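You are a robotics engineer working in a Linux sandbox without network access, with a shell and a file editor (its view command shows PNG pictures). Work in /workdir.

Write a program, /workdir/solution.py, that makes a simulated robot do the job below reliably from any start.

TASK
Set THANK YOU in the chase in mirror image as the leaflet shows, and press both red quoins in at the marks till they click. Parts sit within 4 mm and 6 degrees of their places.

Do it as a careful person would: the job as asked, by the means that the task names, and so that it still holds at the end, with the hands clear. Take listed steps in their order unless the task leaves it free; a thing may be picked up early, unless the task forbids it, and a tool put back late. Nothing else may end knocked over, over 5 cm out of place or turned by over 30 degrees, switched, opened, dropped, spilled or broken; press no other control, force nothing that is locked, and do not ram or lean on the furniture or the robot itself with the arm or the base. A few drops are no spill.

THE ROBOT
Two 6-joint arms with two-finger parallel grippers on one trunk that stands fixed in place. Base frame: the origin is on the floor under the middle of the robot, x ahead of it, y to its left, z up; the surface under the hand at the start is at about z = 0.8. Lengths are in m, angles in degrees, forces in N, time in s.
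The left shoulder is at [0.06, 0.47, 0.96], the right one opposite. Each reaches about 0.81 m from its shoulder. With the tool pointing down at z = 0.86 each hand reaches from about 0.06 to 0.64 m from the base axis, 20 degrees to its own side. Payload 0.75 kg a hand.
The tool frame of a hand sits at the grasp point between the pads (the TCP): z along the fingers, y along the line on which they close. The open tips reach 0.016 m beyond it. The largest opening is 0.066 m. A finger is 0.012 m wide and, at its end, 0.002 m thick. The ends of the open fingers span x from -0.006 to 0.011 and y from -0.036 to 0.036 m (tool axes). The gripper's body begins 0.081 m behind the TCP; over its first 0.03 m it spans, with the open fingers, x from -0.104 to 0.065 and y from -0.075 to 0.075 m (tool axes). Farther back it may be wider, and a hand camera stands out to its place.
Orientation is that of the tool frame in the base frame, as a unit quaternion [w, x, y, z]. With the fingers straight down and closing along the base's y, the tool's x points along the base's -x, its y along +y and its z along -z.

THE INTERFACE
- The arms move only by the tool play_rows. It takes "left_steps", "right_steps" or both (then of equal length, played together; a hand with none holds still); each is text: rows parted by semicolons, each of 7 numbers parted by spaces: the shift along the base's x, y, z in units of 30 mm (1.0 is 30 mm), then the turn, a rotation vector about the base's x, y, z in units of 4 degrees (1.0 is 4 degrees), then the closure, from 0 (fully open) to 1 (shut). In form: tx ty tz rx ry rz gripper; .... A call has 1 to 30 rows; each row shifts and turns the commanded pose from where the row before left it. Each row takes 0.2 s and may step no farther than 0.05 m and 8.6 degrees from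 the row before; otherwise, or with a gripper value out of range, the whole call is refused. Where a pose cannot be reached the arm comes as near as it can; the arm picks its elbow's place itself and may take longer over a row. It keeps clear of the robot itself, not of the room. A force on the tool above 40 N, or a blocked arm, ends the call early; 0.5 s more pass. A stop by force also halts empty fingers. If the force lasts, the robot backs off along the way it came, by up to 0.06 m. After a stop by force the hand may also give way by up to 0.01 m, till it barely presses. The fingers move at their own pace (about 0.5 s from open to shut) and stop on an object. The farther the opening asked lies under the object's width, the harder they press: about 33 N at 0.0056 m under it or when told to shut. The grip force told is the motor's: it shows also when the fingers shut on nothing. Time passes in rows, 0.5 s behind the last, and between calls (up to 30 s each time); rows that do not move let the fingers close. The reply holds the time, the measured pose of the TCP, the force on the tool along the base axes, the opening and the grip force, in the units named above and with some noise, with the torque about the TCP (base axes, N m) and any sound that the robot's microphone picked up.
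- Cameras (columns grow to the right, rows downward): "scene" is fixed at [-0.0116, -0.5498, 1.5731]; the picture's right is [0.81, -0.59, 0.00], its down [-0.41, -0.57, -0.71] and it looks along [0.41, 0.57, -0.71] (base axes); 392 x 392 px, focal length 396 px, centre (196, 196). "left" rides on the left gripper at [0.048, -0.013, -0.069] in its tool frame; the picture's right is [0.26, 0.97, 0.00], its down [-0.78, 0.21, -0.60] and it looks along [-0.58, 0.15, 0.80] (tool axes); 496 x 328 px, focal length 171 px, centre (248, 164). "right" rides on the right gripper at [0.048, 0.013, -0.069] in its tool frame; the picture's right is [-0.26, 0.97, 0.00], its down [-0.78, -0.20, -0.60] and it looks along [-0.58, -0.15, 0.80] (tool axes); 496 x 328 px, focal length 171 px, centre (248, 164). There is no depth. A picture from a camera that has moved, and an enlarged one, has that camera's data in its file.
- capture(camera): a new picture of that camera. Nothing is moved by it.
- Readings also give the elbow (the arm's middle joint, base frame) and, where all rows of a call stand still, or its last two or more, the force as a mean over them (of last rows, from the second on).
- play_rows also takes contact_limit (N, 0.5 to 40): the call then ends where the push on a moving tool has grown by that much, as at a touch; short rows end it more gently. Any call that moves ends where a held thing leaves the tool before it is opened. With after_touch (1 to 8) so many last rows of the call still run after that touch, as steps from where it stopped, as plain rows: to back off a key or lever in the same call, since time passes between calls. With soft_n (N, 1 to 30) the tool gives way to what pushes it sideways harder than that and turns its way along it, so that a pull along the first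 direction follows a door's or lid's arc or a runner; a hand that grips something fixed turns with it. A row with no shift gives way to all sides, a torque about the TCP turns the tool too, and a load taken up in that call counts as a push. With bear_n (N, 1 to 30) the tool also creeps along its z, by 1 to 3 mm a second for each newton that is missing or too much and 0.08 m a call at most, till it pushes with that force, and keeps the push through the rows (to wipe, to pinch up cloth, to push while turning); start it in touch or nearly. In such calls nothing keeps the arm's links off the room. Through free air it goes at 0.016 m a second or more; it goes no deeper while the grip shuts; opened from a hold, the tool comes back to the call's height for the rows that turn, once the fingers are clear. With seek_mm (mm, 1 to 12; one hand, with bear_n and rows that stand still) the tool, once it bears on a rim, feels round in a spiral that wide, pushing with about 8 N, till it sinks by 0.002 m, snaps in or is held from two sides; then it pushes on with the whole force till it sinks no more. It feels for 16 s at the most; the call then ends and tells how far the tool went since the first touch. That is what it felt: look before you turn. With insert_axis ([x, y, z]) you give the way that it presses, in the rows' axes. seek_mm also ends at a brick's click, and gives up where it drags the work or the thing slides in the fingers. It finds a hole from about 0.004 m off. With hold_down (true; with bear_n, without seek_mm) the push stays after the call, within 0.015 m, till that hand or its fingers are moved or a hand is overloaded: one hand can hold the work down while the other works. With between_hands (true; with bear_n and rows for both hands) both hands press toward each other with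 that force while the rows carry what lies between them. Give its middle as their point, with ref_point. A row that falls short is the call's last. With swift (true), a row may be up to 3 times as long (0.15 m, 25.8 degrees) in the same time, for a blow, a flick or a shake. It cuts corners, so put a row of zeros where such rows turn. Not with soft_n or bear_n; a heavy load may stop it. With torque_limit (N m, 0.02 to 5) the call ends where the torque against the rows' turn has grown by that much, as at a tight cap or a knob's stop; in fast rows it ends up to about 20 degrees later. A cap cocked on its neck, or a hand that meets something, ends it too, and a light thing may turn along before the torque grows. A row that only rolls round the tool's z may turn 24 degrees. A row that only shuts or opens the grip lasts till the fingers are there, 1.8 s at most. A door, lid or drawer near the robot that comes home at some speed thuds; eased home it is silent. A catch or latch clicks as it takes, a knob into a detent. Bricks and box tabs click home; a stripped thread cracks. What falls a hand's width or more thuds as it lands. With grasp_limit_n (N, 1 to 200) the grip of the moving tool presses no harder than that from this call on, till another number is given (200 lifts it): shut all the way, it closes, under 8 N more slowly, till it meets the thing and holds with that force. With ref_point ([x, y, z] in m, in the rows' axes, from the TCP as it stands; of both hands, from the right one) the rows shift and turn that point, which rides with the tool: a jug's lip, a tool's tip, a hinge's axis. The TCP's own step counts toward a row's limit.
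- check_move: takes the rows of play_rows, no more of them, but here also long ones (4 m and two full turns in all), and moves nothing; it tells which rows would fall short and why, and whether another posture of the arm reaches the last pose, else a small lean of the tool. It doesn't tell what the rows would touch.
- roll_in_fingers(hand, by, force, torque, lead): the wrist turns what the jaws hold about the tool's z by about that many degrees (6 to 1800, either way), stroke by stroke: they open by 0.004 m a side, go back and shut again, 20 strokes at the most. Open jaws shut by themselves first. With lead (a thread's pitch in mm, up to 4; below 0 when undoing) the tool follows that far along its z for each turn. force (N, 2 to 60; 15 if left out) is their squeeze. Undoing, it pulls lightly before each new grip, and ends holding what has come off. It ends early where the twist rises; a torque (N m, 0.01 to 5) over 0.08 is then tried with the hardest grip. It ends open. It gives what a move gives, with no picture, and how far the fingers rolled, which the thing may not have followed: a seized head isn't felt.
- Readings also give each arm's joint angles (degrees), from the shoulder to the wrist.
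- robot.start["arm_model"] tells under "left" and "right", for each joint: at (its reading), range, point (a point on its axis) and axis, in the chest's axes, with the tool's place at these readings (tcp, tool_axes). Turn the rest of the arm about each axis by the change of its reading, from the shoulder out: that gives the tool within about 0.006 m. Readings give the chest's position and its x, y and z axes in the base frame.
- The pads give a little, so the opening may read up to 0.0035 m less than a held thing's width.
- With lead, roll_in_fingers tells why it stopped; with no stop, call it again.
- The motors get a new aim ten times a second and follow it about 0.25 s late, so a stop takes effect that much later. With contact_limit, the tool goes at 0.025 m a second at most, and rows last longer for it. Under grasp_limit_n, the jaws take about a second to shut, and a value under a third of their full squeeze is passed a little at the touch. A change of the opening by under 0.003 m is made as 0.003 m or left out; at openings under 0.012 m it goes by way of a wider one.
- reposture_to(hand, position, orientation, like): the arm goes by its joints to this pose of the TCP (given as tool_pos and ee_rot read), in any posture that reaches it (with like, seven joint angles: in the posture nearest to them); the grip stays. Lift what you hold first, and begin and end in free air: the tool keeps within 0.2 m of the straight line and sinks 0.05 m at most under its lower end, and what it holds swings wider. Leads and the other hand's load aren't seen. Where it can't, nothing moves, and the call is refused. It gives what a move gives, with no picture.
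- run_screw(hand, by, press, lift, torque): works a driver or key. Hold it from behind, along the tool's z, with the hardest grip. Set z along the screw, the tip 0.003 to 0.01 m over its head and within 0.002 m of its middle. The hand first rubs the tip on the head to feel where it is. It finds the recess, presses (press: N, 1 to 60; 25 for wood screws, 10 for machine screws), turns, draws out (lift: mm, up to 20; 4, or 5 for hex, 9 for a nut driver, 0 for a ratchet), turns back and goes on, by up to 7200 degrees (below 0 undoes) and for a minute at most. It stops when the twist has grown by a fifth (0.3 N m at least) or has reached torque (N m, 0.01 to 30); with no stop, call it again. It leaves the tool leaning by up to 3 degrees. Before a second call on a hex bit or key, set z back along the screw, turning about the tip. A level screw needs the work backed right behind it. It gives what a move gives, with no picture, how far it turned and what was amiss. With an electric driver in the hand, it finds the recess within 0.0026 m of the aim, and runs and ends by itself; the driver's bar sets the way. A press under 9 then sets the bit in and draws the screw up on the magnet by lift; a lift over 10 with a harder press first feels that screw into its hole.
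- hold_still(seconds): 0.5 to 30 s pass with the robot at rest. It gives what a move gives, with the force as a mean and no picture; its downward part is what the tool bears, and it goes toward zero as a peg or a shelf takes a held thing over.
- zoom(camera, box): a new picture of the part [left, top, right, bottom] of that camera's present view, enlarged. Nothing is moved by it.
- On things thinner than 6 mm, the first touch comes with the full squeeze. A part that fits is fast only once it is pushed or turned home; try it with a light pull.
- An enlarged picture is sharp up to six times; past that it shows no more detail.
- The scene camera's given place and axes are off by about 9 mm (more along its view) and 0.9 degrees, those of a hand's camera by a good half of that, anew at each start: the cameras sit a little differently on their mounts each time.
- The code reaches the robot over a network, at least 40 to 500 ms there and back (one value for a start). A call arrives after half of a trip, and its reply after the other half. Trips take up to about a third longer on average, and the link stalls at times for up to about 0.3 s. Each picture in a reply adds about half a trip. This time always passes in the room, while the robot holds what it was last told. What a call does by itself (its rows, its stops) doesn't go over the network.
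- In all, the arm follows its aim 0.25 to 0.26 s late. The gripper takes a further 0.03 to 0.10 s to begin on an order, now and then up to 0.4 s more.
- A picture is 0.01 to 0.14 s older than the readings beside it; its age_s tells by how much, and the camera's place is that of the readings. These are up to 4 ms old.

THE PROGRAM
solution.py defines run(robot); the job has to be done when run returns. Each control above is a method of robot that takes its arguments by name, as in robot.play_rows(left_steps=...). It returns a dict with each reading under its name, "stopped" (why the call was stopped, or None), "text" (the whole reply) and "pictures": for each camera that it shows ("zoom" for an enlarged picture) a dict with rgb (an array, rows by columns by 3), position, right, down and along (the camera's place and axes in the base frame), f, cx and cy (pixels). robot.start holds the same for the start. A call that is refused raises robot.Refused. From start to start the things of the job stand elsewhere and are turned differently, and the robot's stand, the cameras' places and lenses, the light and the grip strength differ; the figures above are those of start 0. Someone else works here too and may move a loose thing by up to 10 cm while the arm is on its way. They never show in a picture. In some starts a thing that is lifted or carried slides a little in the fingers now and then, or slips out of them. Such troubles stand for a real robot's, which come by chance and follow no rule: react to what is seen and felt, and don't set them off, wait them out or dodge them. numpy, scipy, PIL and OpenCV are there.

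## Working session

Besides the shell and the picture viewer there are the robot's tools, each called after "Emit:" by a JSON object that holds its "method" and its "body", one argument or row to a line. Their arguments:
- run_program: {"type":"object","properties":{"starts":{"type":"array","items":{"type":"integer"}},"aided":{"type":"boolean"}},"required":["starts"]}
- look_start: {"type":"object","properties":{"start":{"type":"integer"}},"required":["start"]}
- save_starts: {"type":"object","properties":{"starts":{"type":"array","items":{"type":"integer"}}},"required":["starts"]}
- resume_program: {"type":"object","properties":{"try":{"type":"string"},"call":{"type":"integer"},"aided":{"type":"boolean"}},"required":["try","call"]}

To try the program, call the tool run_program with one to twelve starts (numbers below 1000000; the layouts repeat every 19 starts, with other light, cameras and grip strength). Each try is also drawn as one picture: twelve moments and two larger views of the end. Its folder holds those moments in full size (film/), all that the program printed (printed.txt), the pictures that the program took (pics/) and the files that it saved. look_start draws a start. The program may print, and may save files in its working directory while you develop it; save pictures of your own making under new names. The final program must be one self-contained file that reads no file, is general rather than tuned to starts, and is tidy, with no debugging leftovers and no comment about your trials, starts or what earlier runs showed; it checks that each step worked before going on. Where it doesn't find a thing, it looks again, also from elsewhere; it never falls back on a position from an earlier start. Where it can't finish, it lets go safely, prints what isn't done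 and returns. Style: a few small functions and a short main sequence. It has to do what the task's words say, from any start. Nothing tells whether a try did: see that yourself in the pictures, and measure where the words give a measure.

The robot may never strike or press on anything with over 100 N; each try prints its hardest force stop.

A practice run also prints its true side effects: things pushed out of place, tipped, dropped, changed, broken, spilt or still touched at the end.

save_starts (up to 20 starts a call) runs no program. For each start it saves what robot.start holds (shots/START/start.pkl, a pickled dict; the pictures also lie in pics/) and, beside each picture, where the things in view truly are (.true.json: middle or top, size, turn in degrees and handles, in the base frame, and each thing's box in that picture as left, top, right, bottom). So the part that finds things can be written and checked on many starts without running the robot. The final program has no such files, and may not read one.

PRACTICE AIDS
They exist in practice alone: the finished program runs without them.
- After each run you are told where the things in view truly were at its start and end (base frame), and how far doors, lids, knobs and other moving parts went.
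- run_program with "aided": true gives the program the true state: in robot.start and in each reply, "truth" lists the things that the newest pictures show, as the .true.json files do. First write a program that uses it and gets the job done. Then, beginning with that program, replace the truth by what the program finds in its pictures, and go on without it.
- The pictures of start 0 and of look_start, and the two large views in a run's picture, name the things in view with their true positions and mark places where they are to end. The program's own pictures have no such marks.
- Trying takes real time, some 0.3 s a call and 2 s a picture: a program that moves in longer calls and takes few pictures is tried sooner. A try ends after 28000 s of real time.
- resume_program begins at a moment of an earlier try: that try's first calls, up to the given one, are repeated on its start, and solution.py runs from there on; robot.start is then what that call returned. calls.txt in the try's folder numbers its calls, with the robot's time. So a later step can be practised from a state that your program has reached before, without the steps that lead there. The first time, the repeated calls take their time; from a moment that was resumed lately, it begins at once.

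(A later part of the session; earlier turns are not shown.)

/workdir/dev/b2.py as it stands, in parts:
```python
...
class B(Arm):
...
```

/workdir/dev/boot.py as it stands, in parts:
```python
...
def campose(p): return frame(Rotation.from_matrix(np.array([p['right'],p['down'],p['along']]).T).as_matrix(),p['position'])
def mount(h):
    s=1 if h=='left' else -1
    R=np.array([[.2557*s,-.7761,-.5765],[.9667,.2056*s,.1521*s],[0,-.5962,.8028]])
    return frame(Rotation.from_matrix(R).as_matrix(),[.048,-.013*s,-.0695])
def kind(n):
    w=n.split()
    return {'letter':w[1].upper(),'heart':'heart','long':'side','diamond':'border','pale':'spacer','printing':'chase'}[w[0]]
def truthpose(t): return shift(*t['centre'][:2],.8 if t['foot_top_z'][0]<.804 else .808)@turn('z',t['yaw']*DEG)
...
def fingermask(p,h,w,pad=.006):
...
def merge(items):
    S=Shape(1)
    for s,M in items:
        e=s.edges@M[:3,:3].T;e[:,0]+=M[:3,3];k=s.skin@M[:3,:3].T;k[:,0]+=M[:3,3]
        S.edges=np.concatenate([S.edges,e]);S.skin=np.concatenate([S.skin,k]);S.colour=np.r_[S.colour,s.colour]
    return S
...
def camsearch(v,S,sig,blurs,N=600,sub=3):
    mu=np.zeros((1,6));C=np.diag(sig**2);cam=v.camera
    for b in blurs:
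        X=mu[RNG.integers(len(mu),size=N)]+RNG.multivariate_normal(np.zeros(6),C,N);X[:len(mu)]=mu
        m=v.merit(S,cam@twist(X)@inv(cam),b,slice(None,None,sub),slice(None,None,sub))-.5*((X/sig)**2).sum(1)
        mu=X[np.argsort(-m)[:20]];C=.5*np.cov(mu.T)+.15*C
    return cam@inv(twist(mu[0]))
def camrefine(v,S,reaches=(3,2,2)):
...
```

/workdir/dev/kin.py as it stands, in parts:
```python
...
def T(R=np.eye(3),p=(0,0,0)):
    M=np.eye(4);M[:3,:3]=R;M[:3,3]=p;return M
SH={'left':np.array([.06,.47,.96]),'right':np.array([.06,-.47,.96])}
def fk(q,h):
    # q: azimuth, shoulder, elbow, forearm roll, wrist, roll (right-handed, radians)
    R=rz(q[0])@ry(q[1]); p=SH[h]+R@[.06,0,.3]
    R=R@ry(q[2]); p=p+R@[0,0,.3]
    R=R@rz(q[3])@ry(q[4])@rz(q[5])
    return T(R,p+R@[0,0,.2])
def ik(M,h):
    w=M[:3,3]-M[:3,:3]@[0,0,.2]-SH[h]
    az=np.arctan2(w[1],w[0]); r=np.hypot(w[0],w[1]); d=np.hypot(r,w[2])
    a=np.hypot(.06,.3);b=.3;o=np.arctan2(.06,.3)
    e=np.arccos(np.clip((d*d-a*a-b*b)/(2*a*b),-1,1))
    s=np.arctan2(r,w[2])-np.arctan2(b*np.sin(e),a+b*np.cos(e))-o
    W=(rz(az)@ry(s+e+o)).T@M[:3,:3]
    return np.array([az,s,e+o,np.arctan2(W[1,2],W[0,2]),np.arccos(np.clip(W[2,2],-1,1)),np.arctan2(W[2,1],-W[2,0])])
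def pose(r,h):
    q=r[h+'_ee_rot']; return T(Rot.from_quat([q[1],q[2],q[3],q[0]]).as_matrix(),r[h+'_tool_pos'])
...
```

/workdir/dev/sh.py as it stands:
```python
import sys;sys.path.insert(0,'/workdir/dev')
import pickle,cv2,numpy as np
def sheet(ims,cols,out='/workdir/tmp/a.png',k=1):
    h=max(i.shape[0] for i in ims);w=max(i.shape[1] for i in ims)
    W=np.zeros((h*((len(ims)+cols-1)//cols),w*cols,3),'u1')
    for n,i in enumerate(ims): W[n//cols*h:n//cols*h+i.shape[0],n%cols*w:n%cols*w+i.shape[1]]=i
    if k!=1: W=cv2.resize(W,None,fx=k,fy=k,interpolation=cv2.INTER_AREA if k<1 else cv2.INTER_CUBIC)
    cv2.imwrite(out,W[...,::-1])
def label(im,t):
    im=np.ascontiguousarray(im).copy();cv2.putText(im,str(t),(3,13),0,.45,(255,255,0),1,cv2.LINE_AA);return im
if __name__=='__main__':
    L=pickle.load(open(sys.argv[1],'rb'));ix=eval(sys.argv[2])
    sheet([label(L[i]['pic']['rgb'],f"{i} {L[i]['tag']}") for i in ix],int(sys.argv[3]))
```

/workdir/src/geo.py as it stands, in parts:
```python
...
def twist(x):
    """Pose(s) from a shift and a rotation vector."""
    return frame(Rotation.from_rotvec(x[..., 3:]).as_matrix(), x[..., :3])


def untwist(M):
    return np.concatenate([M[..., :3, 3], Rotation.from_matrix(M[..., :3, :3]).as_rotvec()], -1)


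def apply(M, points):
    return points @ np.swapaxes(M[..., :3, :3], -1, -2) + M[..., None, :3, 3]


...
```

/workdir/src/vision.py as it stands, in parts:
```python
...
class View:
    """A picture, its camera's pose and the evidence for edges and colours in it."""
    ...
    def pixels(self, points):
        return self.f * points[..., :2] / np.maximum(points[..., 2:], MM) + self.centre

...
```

View /workdir/tmp/a.png

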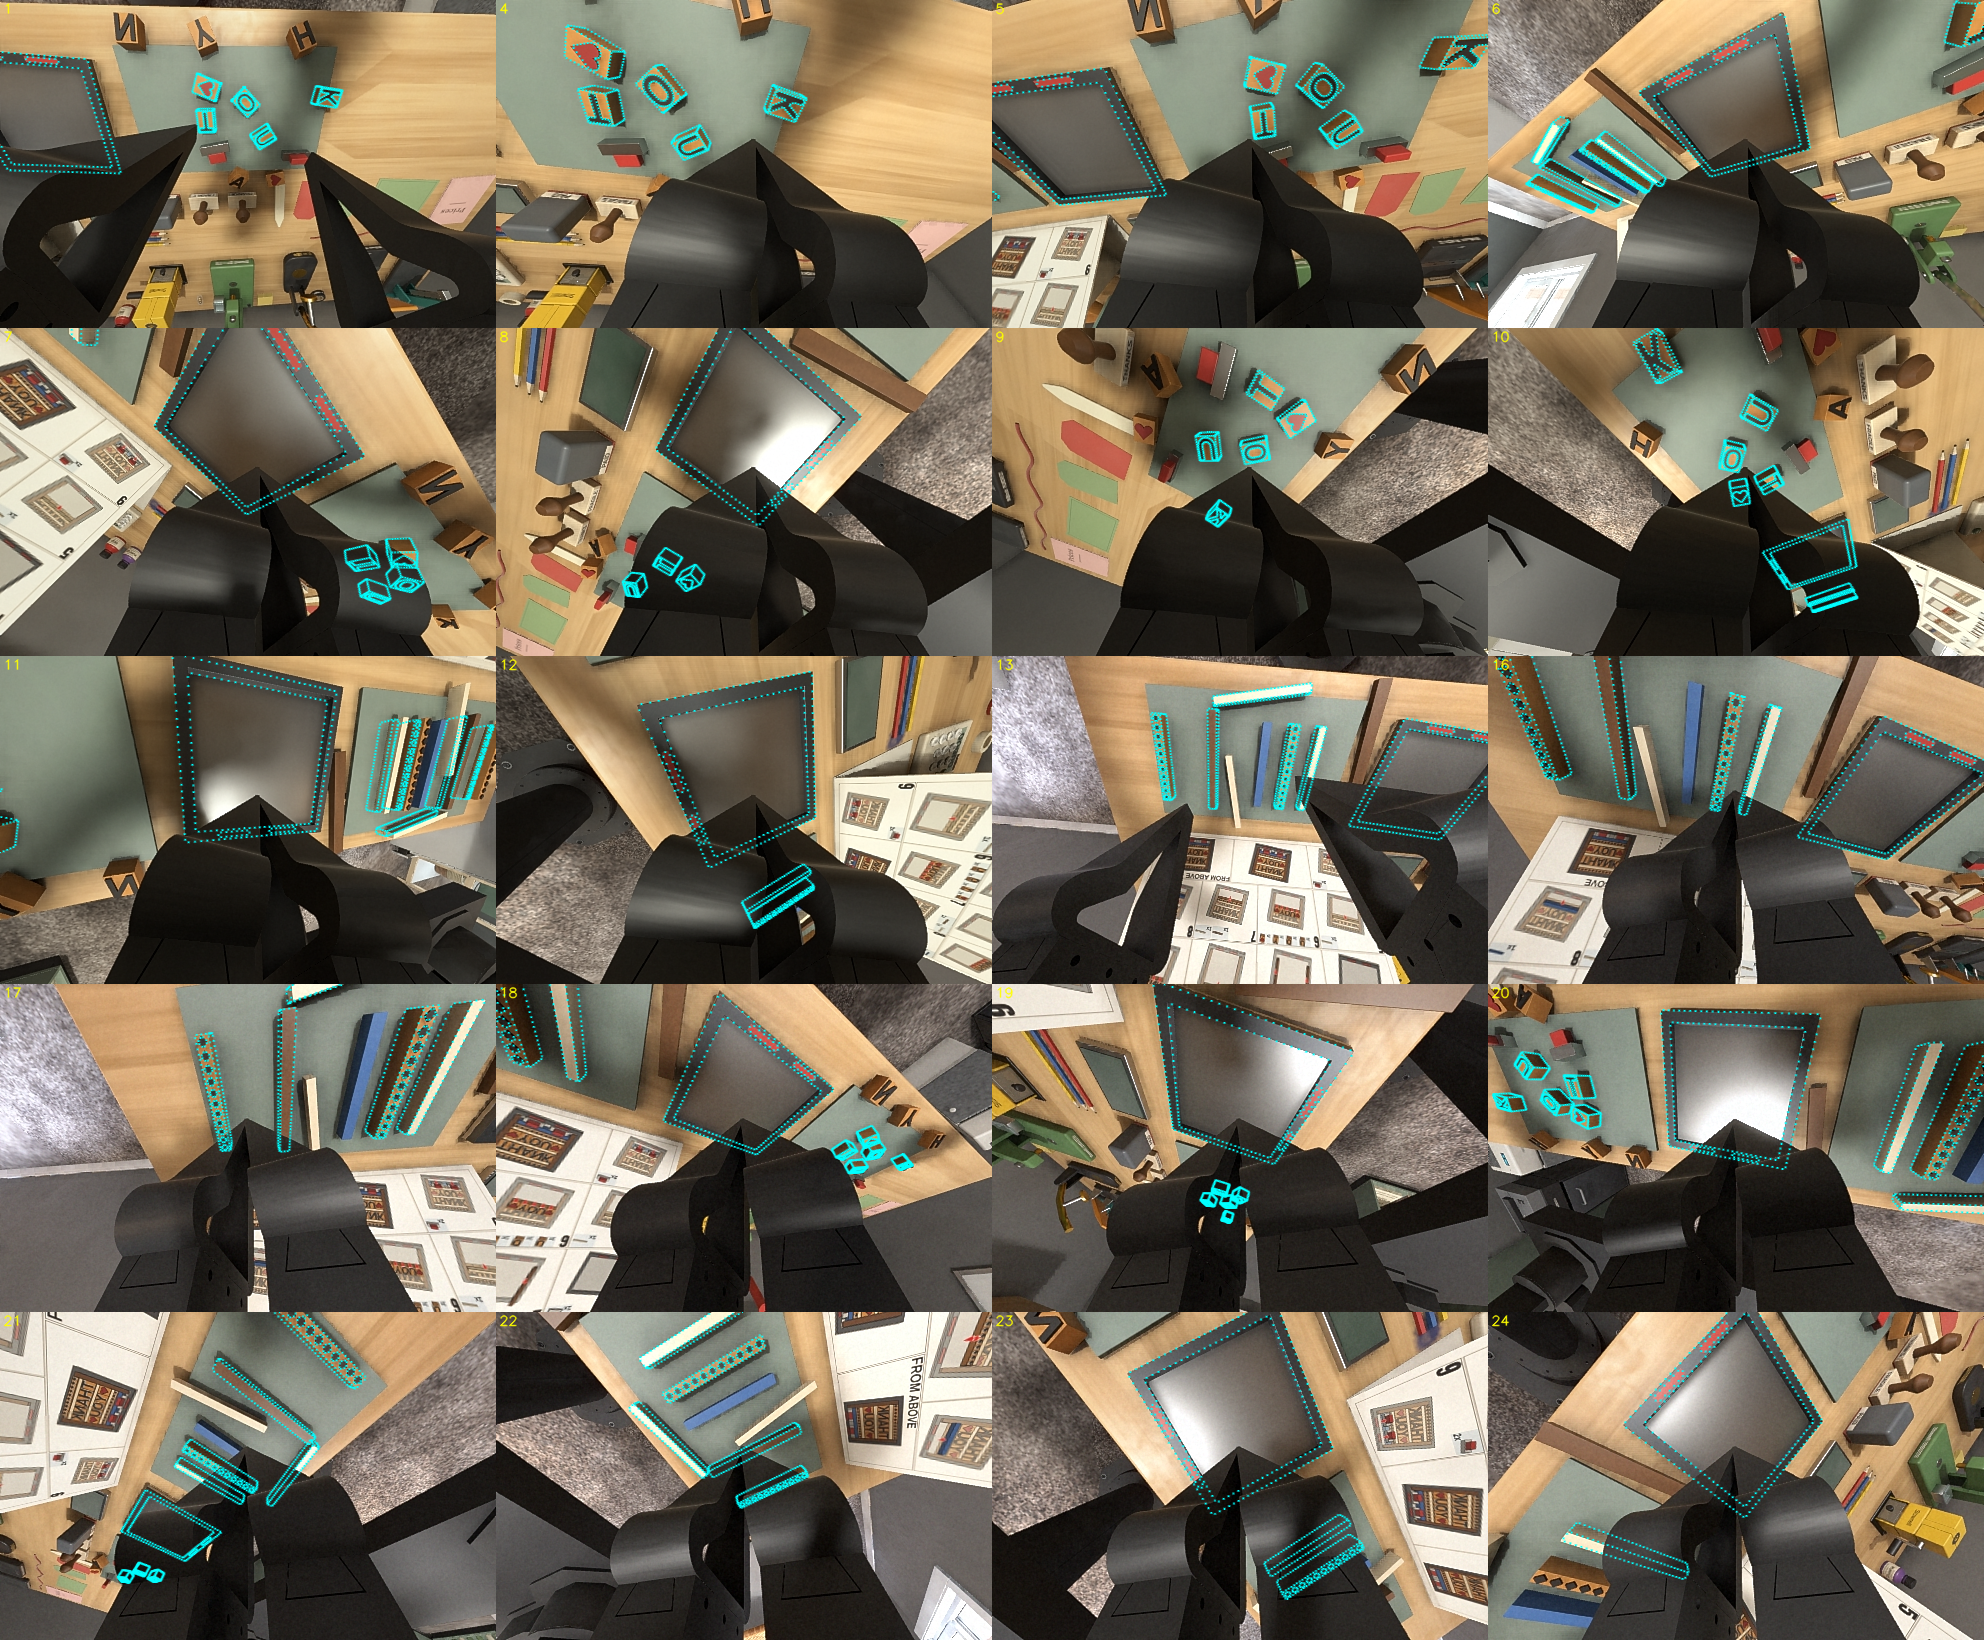

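```bash
cd /workdir && export OMP_NUM_THREADS=1 OPENBLAS_NUM_THREADS=1 && (python3 dev/boot.py "range(100,106)" > tmp/b1.txt & python3 dev/boot.py "range(106,112)" > tmp/b2.txt; wait) ; cat > dev/t_cal.py <<'E'
from boot import *
from kin import fk,ik,SH
def data(st,h):
    L=pickle.load(open(f'runs/011_start{st}/log.pkl','rb'));B=pickle.load(open(f'tmp/boot{st}.pkl','rb'))
    out=[]
    for i,b in B.items():
        if L[i]['h']!=h or b['n']<.55*b['m']: continue
        q=ik(campose(L[i]['pic'])@inv(mount(h)),h)
        C=inv(b['H'])*.5+np.diag([.0004**2]*3+[(.12*DEG)**2]*3)
        out.append((q,b['cam'],np.linalg.cholesky(inv(C)).T,i,L[i]))
    return out
def tau(q,h):
    t=np.zeros(6)
    def U(q):
        M=fk(q,h);w=M[:3,3]-M[:3,2]*.2;a=q[1];return .9*(M@[-.01,0,-.11,1])[2]+.9*w[2]+1.2*(.3*np.cos(a)-.06*np.sin(a))
    for j in range(1,6):
        d=np.zeros(6);d[j]=1e-4;t[j]=-(U(q+d)-U(q-d))/2e-4*9.8
    return t
def model(x,q,h,t,use):
    dq=x[:6]*use[0]+x[12:18]*t*use[1]+x[18:24]*np.tanh(t/.03)*use[2]
    return twist(x[24:30]*use[3])@fk(q+dq,h)@mount(h)@twist(x[6:12])
sig=np.r_[[2*DEG]*6,[.004]*3,[1*DEG]*3,[1*DEG,.3*DEG,.5*DEG,2*DEG,2*DEG,2*DEG],[1*DEG]*6,[.005]*3,[.5*DEG]*3]
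if __name__=='__main__':
  for use in [(1,0,0,0),(1,1,0,0),(1,0,1,0),(1,0,0,1),(1,1,1,1)]:
    tot=[];X=[]
    for st in range(100,112):
      for h in SH:
        D=data(st,h);ts=[tau(d[0],h) for d in D]
        def res(x): return np.concatenate([W@untwist(inv(c)@model(x,q,h,t,use)) for (q,c,W,*_),t in zip(D,ts)])
        s=least_squares(lambda x:np.r_[res(x*sig),x],np.zeros(30),loss='soft_l1',f_scale=2,max_nfev=15)
        x=s.x*sig;r=res(x);tot.append((np.sqrt((r**2).mean()),np.median(abs(r))));X.append(x)
        if use in((1,1,0,0),) and st<106: print(st,h[0],len(D),x[:6]/DEG,x[6:9]*1e3,x[9:12]/DEG,x[13:18]/DEG,np.array(tot[-1]))
    X=np.array(X);print(use,np.mean(tot,0),'\n mean',X.mean(0)[:24]/np.r_[[DEG]*6,[MM]*3,[DEG]*15],'\n sd',X.std(0)[:24]/np.r_[[DEG]*6,[MM]*3,[DEG]*15])
E
cd dev && ln -sfn ../runs runs && ln -sfn ../tmp tmp && cd .. && time python3 dev/t_cal.py
```

```text
(1, 0, 0, 0) [ 3.00  1.09] 
 mean [ 0.06  0.03 -0.25 -0.11  0.37  0.56 -0.39 -0.81 -0.22 -0.03 -0.06  0.11  0.00  0.00  0.00  0.00  0.00  0.00  0.00  0.00  0.00  0.00  0.00  0.00] 
 sd [ 0.92  0.67  1.06  2.10  1.88  2.12  2.89  2.67  6.09  0.43  0.32  0.36  0.00  0.00  0.00  0.00  0.00  0.00  0.00  0.00  0.00  0.00  0.00  0.00]
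100 l 10 [ 1.01  0.93 -3.18 -1.79  0.74  1.31] [ 6.70 -4.95  0.50] [ 0.21  0.21  0.20] [-0.10  0.56 -1.17  0.63 -0.31] [ 3.82  0.99]
100 r 10 [-0.93  2.20 -0.71  0.10  4.52 -3.33] [-1.57  2.35  5.16] [-0.52  0.50 -0.34] [-0.07 -0.34  0.18  0.78  0.31] [ 4.55  1.25]
101 l 10 [-1.74  0.01  2.25  4.12  0.27 -2.21] [-0.33  0.25 -2.80] [-0.27  0.04 -0.57] [ 0.05 -0.52 -0.71 -1.42 -0.31] [ 1.32  0.65]
101 r 9 [-0.52 -0.52  0.39  1.88 -0.23  2.05] [-0.27 -2.43  5.84] [-0.24  0.13  0.73] [ 0.01  0.00  0.63 -0.16  0.13] [ 2.97  0.93]
102 l 9 [ 1.00  4.66 -3.02 -1.15  3.00 -0.31] [ -1.86  -0.73 -11.19] [ 0.09  0.25  0.22] [-0.22  0.19 -5.71 -0.82  0.48] [ 4.40  1.19]
102 r 10 [ 0.01  0.30  1.27 -0.46  1.63  1.44] [-1.58  0.23 -4.14] [-0.04 -0.40  0.24] [-0.00 -0.46  0.61  0.44  1.67] [ 1.65  1.03]
103 l 10 [-0.01  1.68 -0.27 -0.06  0.16 -0.14] [ 2.09 -1.54  8.86] [-0.42 -0.03 -0.20] [-0.19  0.01  2.64  0.72 -1.34] [ 4.04  1.78]
103 r 10 [ 0.60  3.27 -0.13 -3.68  4.42  0.16] [ 2.45 -1.19 -3.75] [ 0.26 -0.04 -0.13] [-0.07 -0.54  0.40 -0.37  0.79] [ 4.72  2.04]
104 l 9 [-0.06  1.24  0.60  0.91  1.74 -2.80] [-4.54  0.82  0.46] [ 0.13  0.66  0.02] [-0.06 -0.36 -0.77  0.75  0.40] [ 3.97  0.78]
104 r 8 [ 1.00 -1.12  1.47 -0.99 -2.91  5.55] [ 1.16 -2.21  2.81] [ 0.26 -0.78  0.40] [ 0.05 -0.00  0.28 -0.62 -2.09] [ 4.90  1.18]
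105 l 9 [ 1.42 -0.21 -1.00 -3.67 -1.13  0.97] [ 1.34 -4.10 -0.05] [ 0.08 -0.13  0.11] [-0.05  0.37 -0.35  0.12 -0.27] [ 4.75  0.90]
105 r 10 [ 0.14 -0.55  2.19  0.16 -1.06  1.22] [-1.22  1.75 -5.15] [-0.00 -0.42  0.14] [ 0.02 -0.32 -0.12 -0.45 -0.98] [ 0.73  0.49]
(1, 1, 0, 0) [ 2.80  0.93] 
 mean [ 0.06  0.39  0.27 -0.10  0.38  0.57 -0.28 -0.42 -1.05 -0.05 -0.07  0.10  0.00 -0.02 -0.11 -0.23 -0.15 -0.14  0.00  0.00  0.00  0.00  0.00  0.00] 
 sd [ 0.92  1.58  1.47  2.10  1.81  2.12  2.86  2.44  6.28  0.43  0.31  0.36  0.00  0.08  0.30  1.41  0.58  0.93  0.00  0.00  0.00  0.00  0.00  0.00]
(1, 0, 1, 0) [ 2.96  1.02] 
 mean [ 0.05  0.03 -0.20 -0.10  0.39  0.55 -0.36 -0.81 -0.23 -0.02 -0.06  0.11  0.00  0.00 -0.00  0.00  0.00  0.00 -0.00  0.01 -0.05 -0.04 -0.02 -0.02] 
 sd [ 0.92  0.52  0.89  2.09  1.82  2.12  2.84  2.66  6.24  0.45  0.33  0.37  0.00  0.00  0.00  0.00  0.00  0.00  0.00  0.13  0.21  0.15  0.20  0.18]
(1, 0, 0, 1) [ 2.71  0.80] 
 mean [-0.06 -0.31  0.26  0.00  0.26  0.51 -0.17 -0.52 -0.85 -0.04 -0.09  0.07 -0.00  0.00 -0.00 -0.00  0.00  0.00  0.00  0.00 -0.00  0.00  0.00  0.00] 
 sd [ 0.71  0.55  0.49  2.01  1.60  2.03  2.87  2.75  5.35  0.42  0.30  0.35  0.00  0.00  0.00  0.00  0.00  0.00  0.00  0.00  0.00  0.00  0.00  0.00]
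(1, 1, 1, 1) [ 2.58  0.73] 
 mean [-0.00 -0.21  0.12 -0.02  0.28  0.60 -0.12 -0.44 -1.14 -0.01 -0.08  0.10  0.00 -0.01  0.02  1.43  0.03  0.02  0.00 -0.05  0.03 -0.19 -0.02  0.00] 
 sd [ 0.70  0.83  0.75  2.02  1.62  1.99  2.87  2.55  6.11  0.43  0.31  0.33  0.00  0.07  0.22  2.25  0.98  0.09  0.00  0.19  0.18  0.24  0.15  0.11]
real	1m30.740s
user	1m29.618s
sys	0m0.417s
```

```bash
cd /workdir && export OMP_NUM_THREADS=1 OPENBLAS_NUM_THREADS=1 && cat > dev/t_cal2.py <<'E'
from t_cal import *
from kin import pose
def fit(D,h,use,x0=np.zeros(30)):
    ts=[tau(d[0],h) for d in D]
    def res(x): return np.array([W@untwist(inv(c)@model(x,q,h,t,use)) for (q,c,W,*_),t in zip(D,ts)])
    act=np.r_[[use[0]]*6,[1]*6,[use[1]]*6,[use[2]]*6,[use[3]]*6]>0
    x=x0/sig
    for k in (20,8,4,3,3):
        r=res(x*sig);w=np.repeat(1/(1+(r**2).mean(1)/k**2*4),6)
        J=np.array([(res((x+1e-4*e)*sig)-r).ravel()/1e-4 for e in np.eye(30)[act]]).T
        x[act]-=np.linalg.solve(J.T@(J*w[:,None]**2)+np.eye(act.sum()),J.T@(w**2*r.ravel())+x[act])
    return x*sig,res(x*sig)
if __name__=='__main__':
  for st in eval(sys.argv[1]):
    L=pickle.load(open(f'runs/011_start{st}/log.pkl','rb'));B=pickle.load(open(f'tmp/boot{st}.pkl','rb'))
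    tr={}
    for l in L:
        for t in l['pr']['truth']: tr[t['name'],tuple(t['centre'])]=t
    items=[(SHAPES[kind(t['name'])],truthpose(t)) for t in tr.values() if t['tilt']==0]
    for h in SH:
        x,r=fit(data(st,h),h,(1,0,0,0));print(st,h,np.sqrt((r**2).mean(1)))
        for i,l in enumerate(L):
            if l['tag'] not in('survey','chase') or l['h']!=h: continue
            q=ik(campose(l['pic'])@inv(mount(h)),h);cam=model(x,q,h,tau(q,h),(1,0,0,0));v=View(l['pic'],cam,fingermask(l['pic'],h,l['r'][h+'_width']))
            S=merge([(s,M) for s,M in items if (lambda uv:-60<uv[0]<556 and -60<uv[1]<260 )(v.pixels(apply(inv(cam),M[None,:3,3]))[0]) and norm(M[:3,3]-cam[:3,3])<.45])
            v.camera=camsearch(v,S,np.array([.002]*3+[.6*DEG]*3),(2,1.4,1,1))
            c2,H,n,m=camrefine(v,S);B[i]=dict(cam=c2,H=H,n=n,m=m)
    pickle.dump(B,open(f'tmp/boot{st}.pkl','wb'))
E
(python3 dev/t_cal2.py "range(100,106)" > tmp/b1.txt & python3 dev/t_cal2.py "range(106,112)" > tmp/b2.txt; wait); cat tmp/b1.txt | head -4
cat > dev/t_cal3.py <<'E'
from t_cal2 import *
U=np.r_[[DEG]*6,[MM]*3,[DEG]*15]
for use in [(1,0,0,0),(1,1,0,0),(1,0,1,0),(1,0,0,1),(1,1,1,1)]:
    tot=[];X=[]
    for st in range(100,112):
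      for h in SH:
        D=data(st,h);x,r=fit(D,h,use);tot+=list(np.sqrt((r**2).mean(1)));X.append(x)
        if use==(1,0,0,0) and st<104: print(st,h,np.sqrt((r**2).mean(1)))
    X=np.array(X);print(use,np.percentile(tot,[25,50,75,90]),'\n mean',X.mean(0)[:24]/U,'\n sd',X.std(0)[:24]/U)
for h in SH:
  E=np.array([untwist(inv(pose(d[4]['r'],h))@campose(d[4]['pic'])@inv(mount(h))) for st in range(100,112) for d in data(st,h)])
  print(E.mean(0)/U[6:12],E.std(0)/U[6:12])
E
time python3 dev/t_cal3.py
```

```text
100 left [  1.95   2.95   0.48   2.77   0.62  11.19   2.45   1.36   2.12   0.91]
100 right [  0.86   0.97   2.54   1.28  10.30   1.51   2.47   2.58  11.10   3.68]
101 left [ 0.83  1.91  0.48  1.71  0.80  2.72  1.69  1.22  0.63  1.90]
101 right [ 0.66  0.44  2.20  8.46  0.77  1.53  1.17  1.08  1.39]
100 left [ 1.87  2.89  0.38  2.95  0.54  0.98  2.48  1.37  2.97  0.89]
100 right [ 1.04  0.65  3.56  1.05  0.82  1.55  2.02  2.58  1.80  4.53]
101 left [ 0.71  1.79  0.38  2.13  1.23  2.63  1.57  1.18  0.73  2.01]
101 right [ 1.11  0.49  1.64  1.97  0.49  2.11  2.99  1.23  1.40  1.15]
102 left [ 2.17  3.26  0.25  3.22  1.04  0.38  2.24  3.37  5.08  3.19]
102 right [ 0.95  0.55  1.88  1.22  1.08  4.03  0.60  1.33  0.86  2.68]
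103 left [ 1.66  1.05  1.06  0.89  0.47  0.54  0.86  0.91  0.68  1.02]
103 right [ 1.98  0.33  4.97  0.76  1.80  5.84  3.55  1.56  3.16  3.27]
(1, 0, 0, 0) [ 0.83  1.23  1.88  2.69] 
 mean [ 0.03  0.11 -0.27 -0.06  0.39  0.52 -0.15 -0.64 -0.43 -0.02 -0.10  0.10  0.00  0.00  0.00  0.00  0.00  0.00  0.00  0.00  0.00  0.00  0.00  0.00] 
 sd [ 0.92  0.67  0.92  2.08  1.72  2.01  2.97  2.59  5.05  0.44  0.38  0.42  0.00  0.00  0.00  0.00  0.00  0.00  0.00  0.00  0.00  0.00  0.00  0.00]
(1, 1, 0, 0) [ 0.70  1.05  1.75  2.38] 
 mean [ 0.03  0.25  0.17 -0.07  0.49  0.52 -0.13 -0.68 -0.84 -0.09 -0.09  0.10  0.00 -0.00 -0.11 -0.17 -0.12  0.01  0.00  0.00  0.00  0.00  0.00  0.00] 
 sd [ 0.92  1.45  0.78  2.08  1.84  2.00  2.86  2.47  5.03  0.41  0.37  0.41  0.00  0.05  0.18  0.80  0.69  0.48  0.00  0.00  0.00  0.00  0.00  0.00]
(1, 0, 1, 0) [ 0.75  1.16  1.90  2.69] 
 mean [ 0.02  0.09 -0.24 -0.06  0.40  0.52 -0.10 -0.67 -0.38 -0.02 -0.09  0.10  0.00  0.00  0.00  0.00  0.00  0.00  0.00  0.02 -0.06 -0.02  0.01  0.02] 
 sd [ 0.92  0.53  0.78  2.08  1.75  2.02  2.94  2.44  4.88  0.44  0.38  0.43  0.00  0.00  0.00  0.00  0.00  0.00  0.00  0.13  0.20  0.09  0.12  0.18]
(1, 0, 0, 1) [ 0.58  0.88  1.36  2.00] 
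 mean [-0.01 -0.17  0.08 -0.02  0.33  0.51  0.02 -0.81 -0.63 -0.08 -0.12  0.07  0.00  0.00  0.00  0.00  0.00  0.00  0.00  0.00  0.00  0.00  0.00  0.00] 
 sd [ 0.68  0.40  0.35  2.02  1.68  1.91  2.81  2.50  4.77  0.39  0.33  0.39  0.00  0.00  0.00  0.00  0.00  0.00  0.00  0.00  0.00  0.00  0.00  0.00]
(1, 1, 1, 1) [ 0.53  0.82  1.28  1.91] 
 mean [-0.03 -0.24  0.11 -0.01  0.33  0.51  0.03 -0.90 -0.50 -0.08 -0.11  0.07  0.00  0.01 -0.01  0.19  0.05 -0.00  0.00 -0.06  0.03 -0.02  0.01 -0.02] 
 sd [ 0.69  0.53  0.42  2.01  1.69  1.91  2.80  2.34  4.21  0.40  0.33  0.40  0.00  0.02  0.09  0.47  0.59  0.06  0.00  0.13  0.10  0.05  0.04  0.11]
[-0.18  0.41 -0.20 -0.01 -0.04 -0.01] [ 0.43  0.46  0.19  0.07  0.08  0.08]
[-0.34 -0.46  0.60  0.02 -0.03  0.03] [ 0.45  0.47  0.17  0.06  0.07  0.09]
real	0m27.939s
user	0m27.337s
sys	0m0.409s
```

```bash
cd /workdir && ls && ls src dev && cat src/geo.py src/shapes.py
```

```text
dev
mk.sh
mont.py
pics
runs
shots
show.py
solution.py
src
start0
tmp
dev:
b2.py
base.py
boot.py
e1.py
e2.py
e3.py
e4.py
e5.py
e6.py
kin.py
runs
sh.py
t_c.py
t_cal.py
t_cal2.py
t_cal3.py
t_f.py
t_g.py
t_j.py
t_k.py
t_m.py
t_m2.py
t_s.py
tmp
vis0.py

src:
geo.py
shapes.py
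vision.py
import itertools

import cv2
import numpy as np
from numpy.linalg import inv, norm
from scipy.optimize import least_squares
from scipy.spatial.transform import Rotation

MM, DEG = 1e-3, np.pi / 180
TABLE, MAT = 0.8, 0.808
RNG = np.random.default_rng(0)


# ---------------------------------------------------------------- poses

def frame(R=np.eye(3), p=(0, 0, 0)):
    """Pose(s) from rotation matrices and positions."""
    R, p = np.asarray(R), np.asarray(p)
    M = np.zeros(np.broadcast_shapes(R.shape[:-2], p.shape[:-1]) + (4, 4))
    M[..., :3, :3], M[..., :3, 3], M[..., 3, 3] = R, p, 1
    return M


def shift(x=0, y=0, z=0):
    return frame(p=(x, y, z))


def turn(axis, angle):
    """Pose(s) turned about "x", "y" or "z"."""
    i, j = {"x": (1, 2), "y": (2, 0), "z": (0, 1)}[axis]
    M = np.tile(np.eye(4), np.shape(angle) + (1, 1))
    M[..., i, i] = M[..., j, j] = np.cos(angle)
    M[..., j, i], M[..., i, j] = np.sin(angle), -np.sin(angle)
    return M


def twist(x):
    """Pose(s) from a shift and a rotation vector."""
    return frame(Rotation.from_rotvec(x[..., 3:]).as_matrix(), x[..., :3])


def untwist(M):
    return np.concatenate([M[..., :3, 3], Rotation.from_matrix(M[..., :3, :3]).as_rotvec()], -1)


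def apply(M, points):
    return points @ np.swapaxes(M[..., :3, :3], -1, -2) + M[..., None, :3, 3]


def corners(lo, hi):
    return np.array(list(itertools.product(*zip(lo, hi))))
from geo import *  #DEVIMPORT


# ---------------------------------------------------------------- what the things look like

def arc(x, y, radius, start, end):
    return [(x + radius * np.cos(a), y + radius * np.sin(a)) for a in np.linspace(start, end, 9) * DEG]


def mirrored(half):
    return half + [(-x, y) for x, y in half[::-1]]


def rectangle(x, y, a, b):
    return [(x - a, y - b), (x + a, y - b), (x + a, y + b), (x - a, y + b)]


GLYPHS = {  # block width and the outlines on its face, in mm
    "T": (25, [mirrored([(2.7, -15.3), (2.7, 9.8), (10.6, 9.8), (10.6, 15.3)])]),
    "H": (26, [mirrored([(5.7, -2.8), (5.7, -15.3), (11.2, -15.3), (11.2, 15.3), (5.7, 15.3), (5.7, 2.8)])]),
    "A": (28, [mirrored([(5.1, -9.4), (7, -15.3), (12.4, -15.3), (3.4, 15.3)]), [(0, 7), (3.5, -4), (-3.5, -4)]]),
    "N": (27, [[(-11.8, 15.3), (-6.2, 15.3), (-6.2, -5.3), (5.6, 15.3), (11.8, 15.3),
                (11.8, -15.3), (6.2, -15.3), (6.2, 5.3), (-5.6, -15.3), (-11.8, -15.3)]]),
    "K": (26, [[(11.2, 15.3), (11.2, -15.3), (5.6, -15.3), (5.6, -6), (2, -1.8), (-5.2, -15.3),
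                (-11.2, -15.3), (-1.7, 3), (-11.2, 15.3), (-3.9, 15.3), (5.6, 3), (5.6, 15.3)]]),
    "Y": (27, [mirrored([(2.8, -15.3), (2.8, -2.4), (11.9, 15.3), (5.7, 15.3), (0.1, 4.3)])]),
    "O": (27, [arc(0, 3.6, r, 0, 180) + arc(0, -3.6, r, 180, 360) for r in (11.7, 6.2)]),
    "U": (26, [[(-11.3, 15.3)] + arc(0, -4, 11.3, 180, 360) + [(11.3, 15.3), (5.7, 15.3)]
               + arc(0, -4, 5.7, 360, 180) + [(-5.7, 15.3)]]),
    "heart": (26, [mirrored([(0.1, -11.6)] + arc(5.6, 4.1, 5.7, -37, 168))]),
}
COLOURS = ("wood", "ink", "red", "blue", "pale", "brown", "steel", "iron")


class Shape:
    """A rigid thing as boxes, with points sampled on its edges and on its faces (sizes given in mm)."""

    def __init__(self, step):
        self.step, self.boxes = step, []
        self.edges = np.zeros((0, 4, 3))  # place, direction, the normals of both faces
        self.skin = np.zeros((0, 2, 3))  # place, normal
        self.colour = np.zeros(0, int)

    def edge(self, a, b, normal, other):
        a, b = np.array(a, float), np.array(b, float)
        count = int(norm(b - a) / self.step + 0.6)
        rows = [[(a + (b - a) * (i + 0.5) / count) * MM, (b - a) / norm(b - a), normal, other] for i in range(count)]
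        self.edges = np.concatenate([self.edges, np.reshape(rows, (-1, 4, 3))])

    def face(self, lo, hi, normal, colour, step):
        counts = np.maximum(np.round((np.array(hi) - lo) / step), 1)
        grid = itertools.product(*[a + (b - a) * (np.arange(n) + 0.5) / n for a, b, n in zip(lo, hi, counts)])
        rows = np.array([[np.array(p) * MM, normal] for p in grid])
        self.skin = np.concatenate([self.skin, rows])
        self.colour = np.r_[self.colour, [COLOURS.index(colour)] * len(rows)]

    def box(self, lo, hi, colour):
        ends, axes = np.array([lo, hi], float), np.eye(3)
        self.boxes.append(ends * MM)
        for i, a in itertools.product(range(3), (0, 1)):
            side, j = ends.copy(), (i + 1) % 3
            side[:, i] = ends[a, i]
            self.face(*side, axes[i] * (2 * a - 1), colour, self.step * (1.2 if (i, a) == (2, 1) else 2))
            for b in (0, 1):
                side[:, j] = ends[b, j]
                self.edge(*side, axes[i] * (2 * a - 1), axes[j] * (2 * b - 1))
        return self

    def pattern(self, outlines, z, colour):
        """Outlines drawn on the top face."""
        up, inside = (0, 0, 1), np.zeros(len(self.skin), bool)
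        for outline in outlines:
            for a, b in zip(outline, outline[1:] + outline[:1]):
                self.edge((*a, z), (*b, z), up, up)
            inside ^= [cv2.pointPolygonTest(np.float32(outline), tuple(p / MM), False) > 0 for p in self.skin[:, 0, :2]]
        top = self.skin[:, 1, 2] > 0.5
        self.colour[inside & top], self.skin[top, 0, 2] = COLOURS.index(colour), z * MM
        return self


BODY = 21.5


def solid(length, width, height, colour, step):
    return Shape(step).box((-length / 2, -width / 2, 0), (length / 2, width / 2, height), colour)


def chase_shape():
    shape, up = Shape(7), (0, 0, 1)
    for lo, hi in [((-92, -89.5), (92, -77.5)), ((-92, 77.5), (92, 89.5)),
                   ((-92, -77.5), (-80, 77.5)), ((80, -77.5), (92, 77.5))]:
        shape.boxes.append(np.array([(*lo, 0), (*hi, 18)]) * MM)
        shape.face((*lo, 18), (*hi, 18), up, "iron", 9)
    shape.pattern([rectangle(0, 0, 92, 89.5), rectangle(0, 0, 80, 77.5)], 18, "iron")
    return shape.pattern([rectangle(x, -83.5, 20, 3) for x in (-34, 34)], 18, "red")


SHAPES = {name: solid(width, 34, BODY, "wood", 3).pattern(outlines, 22.3, "red" if name == "heart" else "ink")
          for name, (width, outlines) in GLYPHS.items()}
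SHAPES.update(
    side=solid(154, 13, 18, "brown", 4.5), spacer=solid(132, 10, 18, "pale", 4.5), blue=solid(132, 13, 18, "blue", 4.5),
    border=solid(132, 13, BODY, "wood", 4.5).pattern(
        [[(x - 4.8, 0), (x, -4.8), (x + 4.8, 0), (x, 4.8)] for x in range(-60, 61, 12)], 22.3, "ink"),
    quoin=solid(52, 14, 14, "steel", 3).box((-15, -5.5, 14), (15, 5.5, 32), "red"),
    chase=chase_shape())
```

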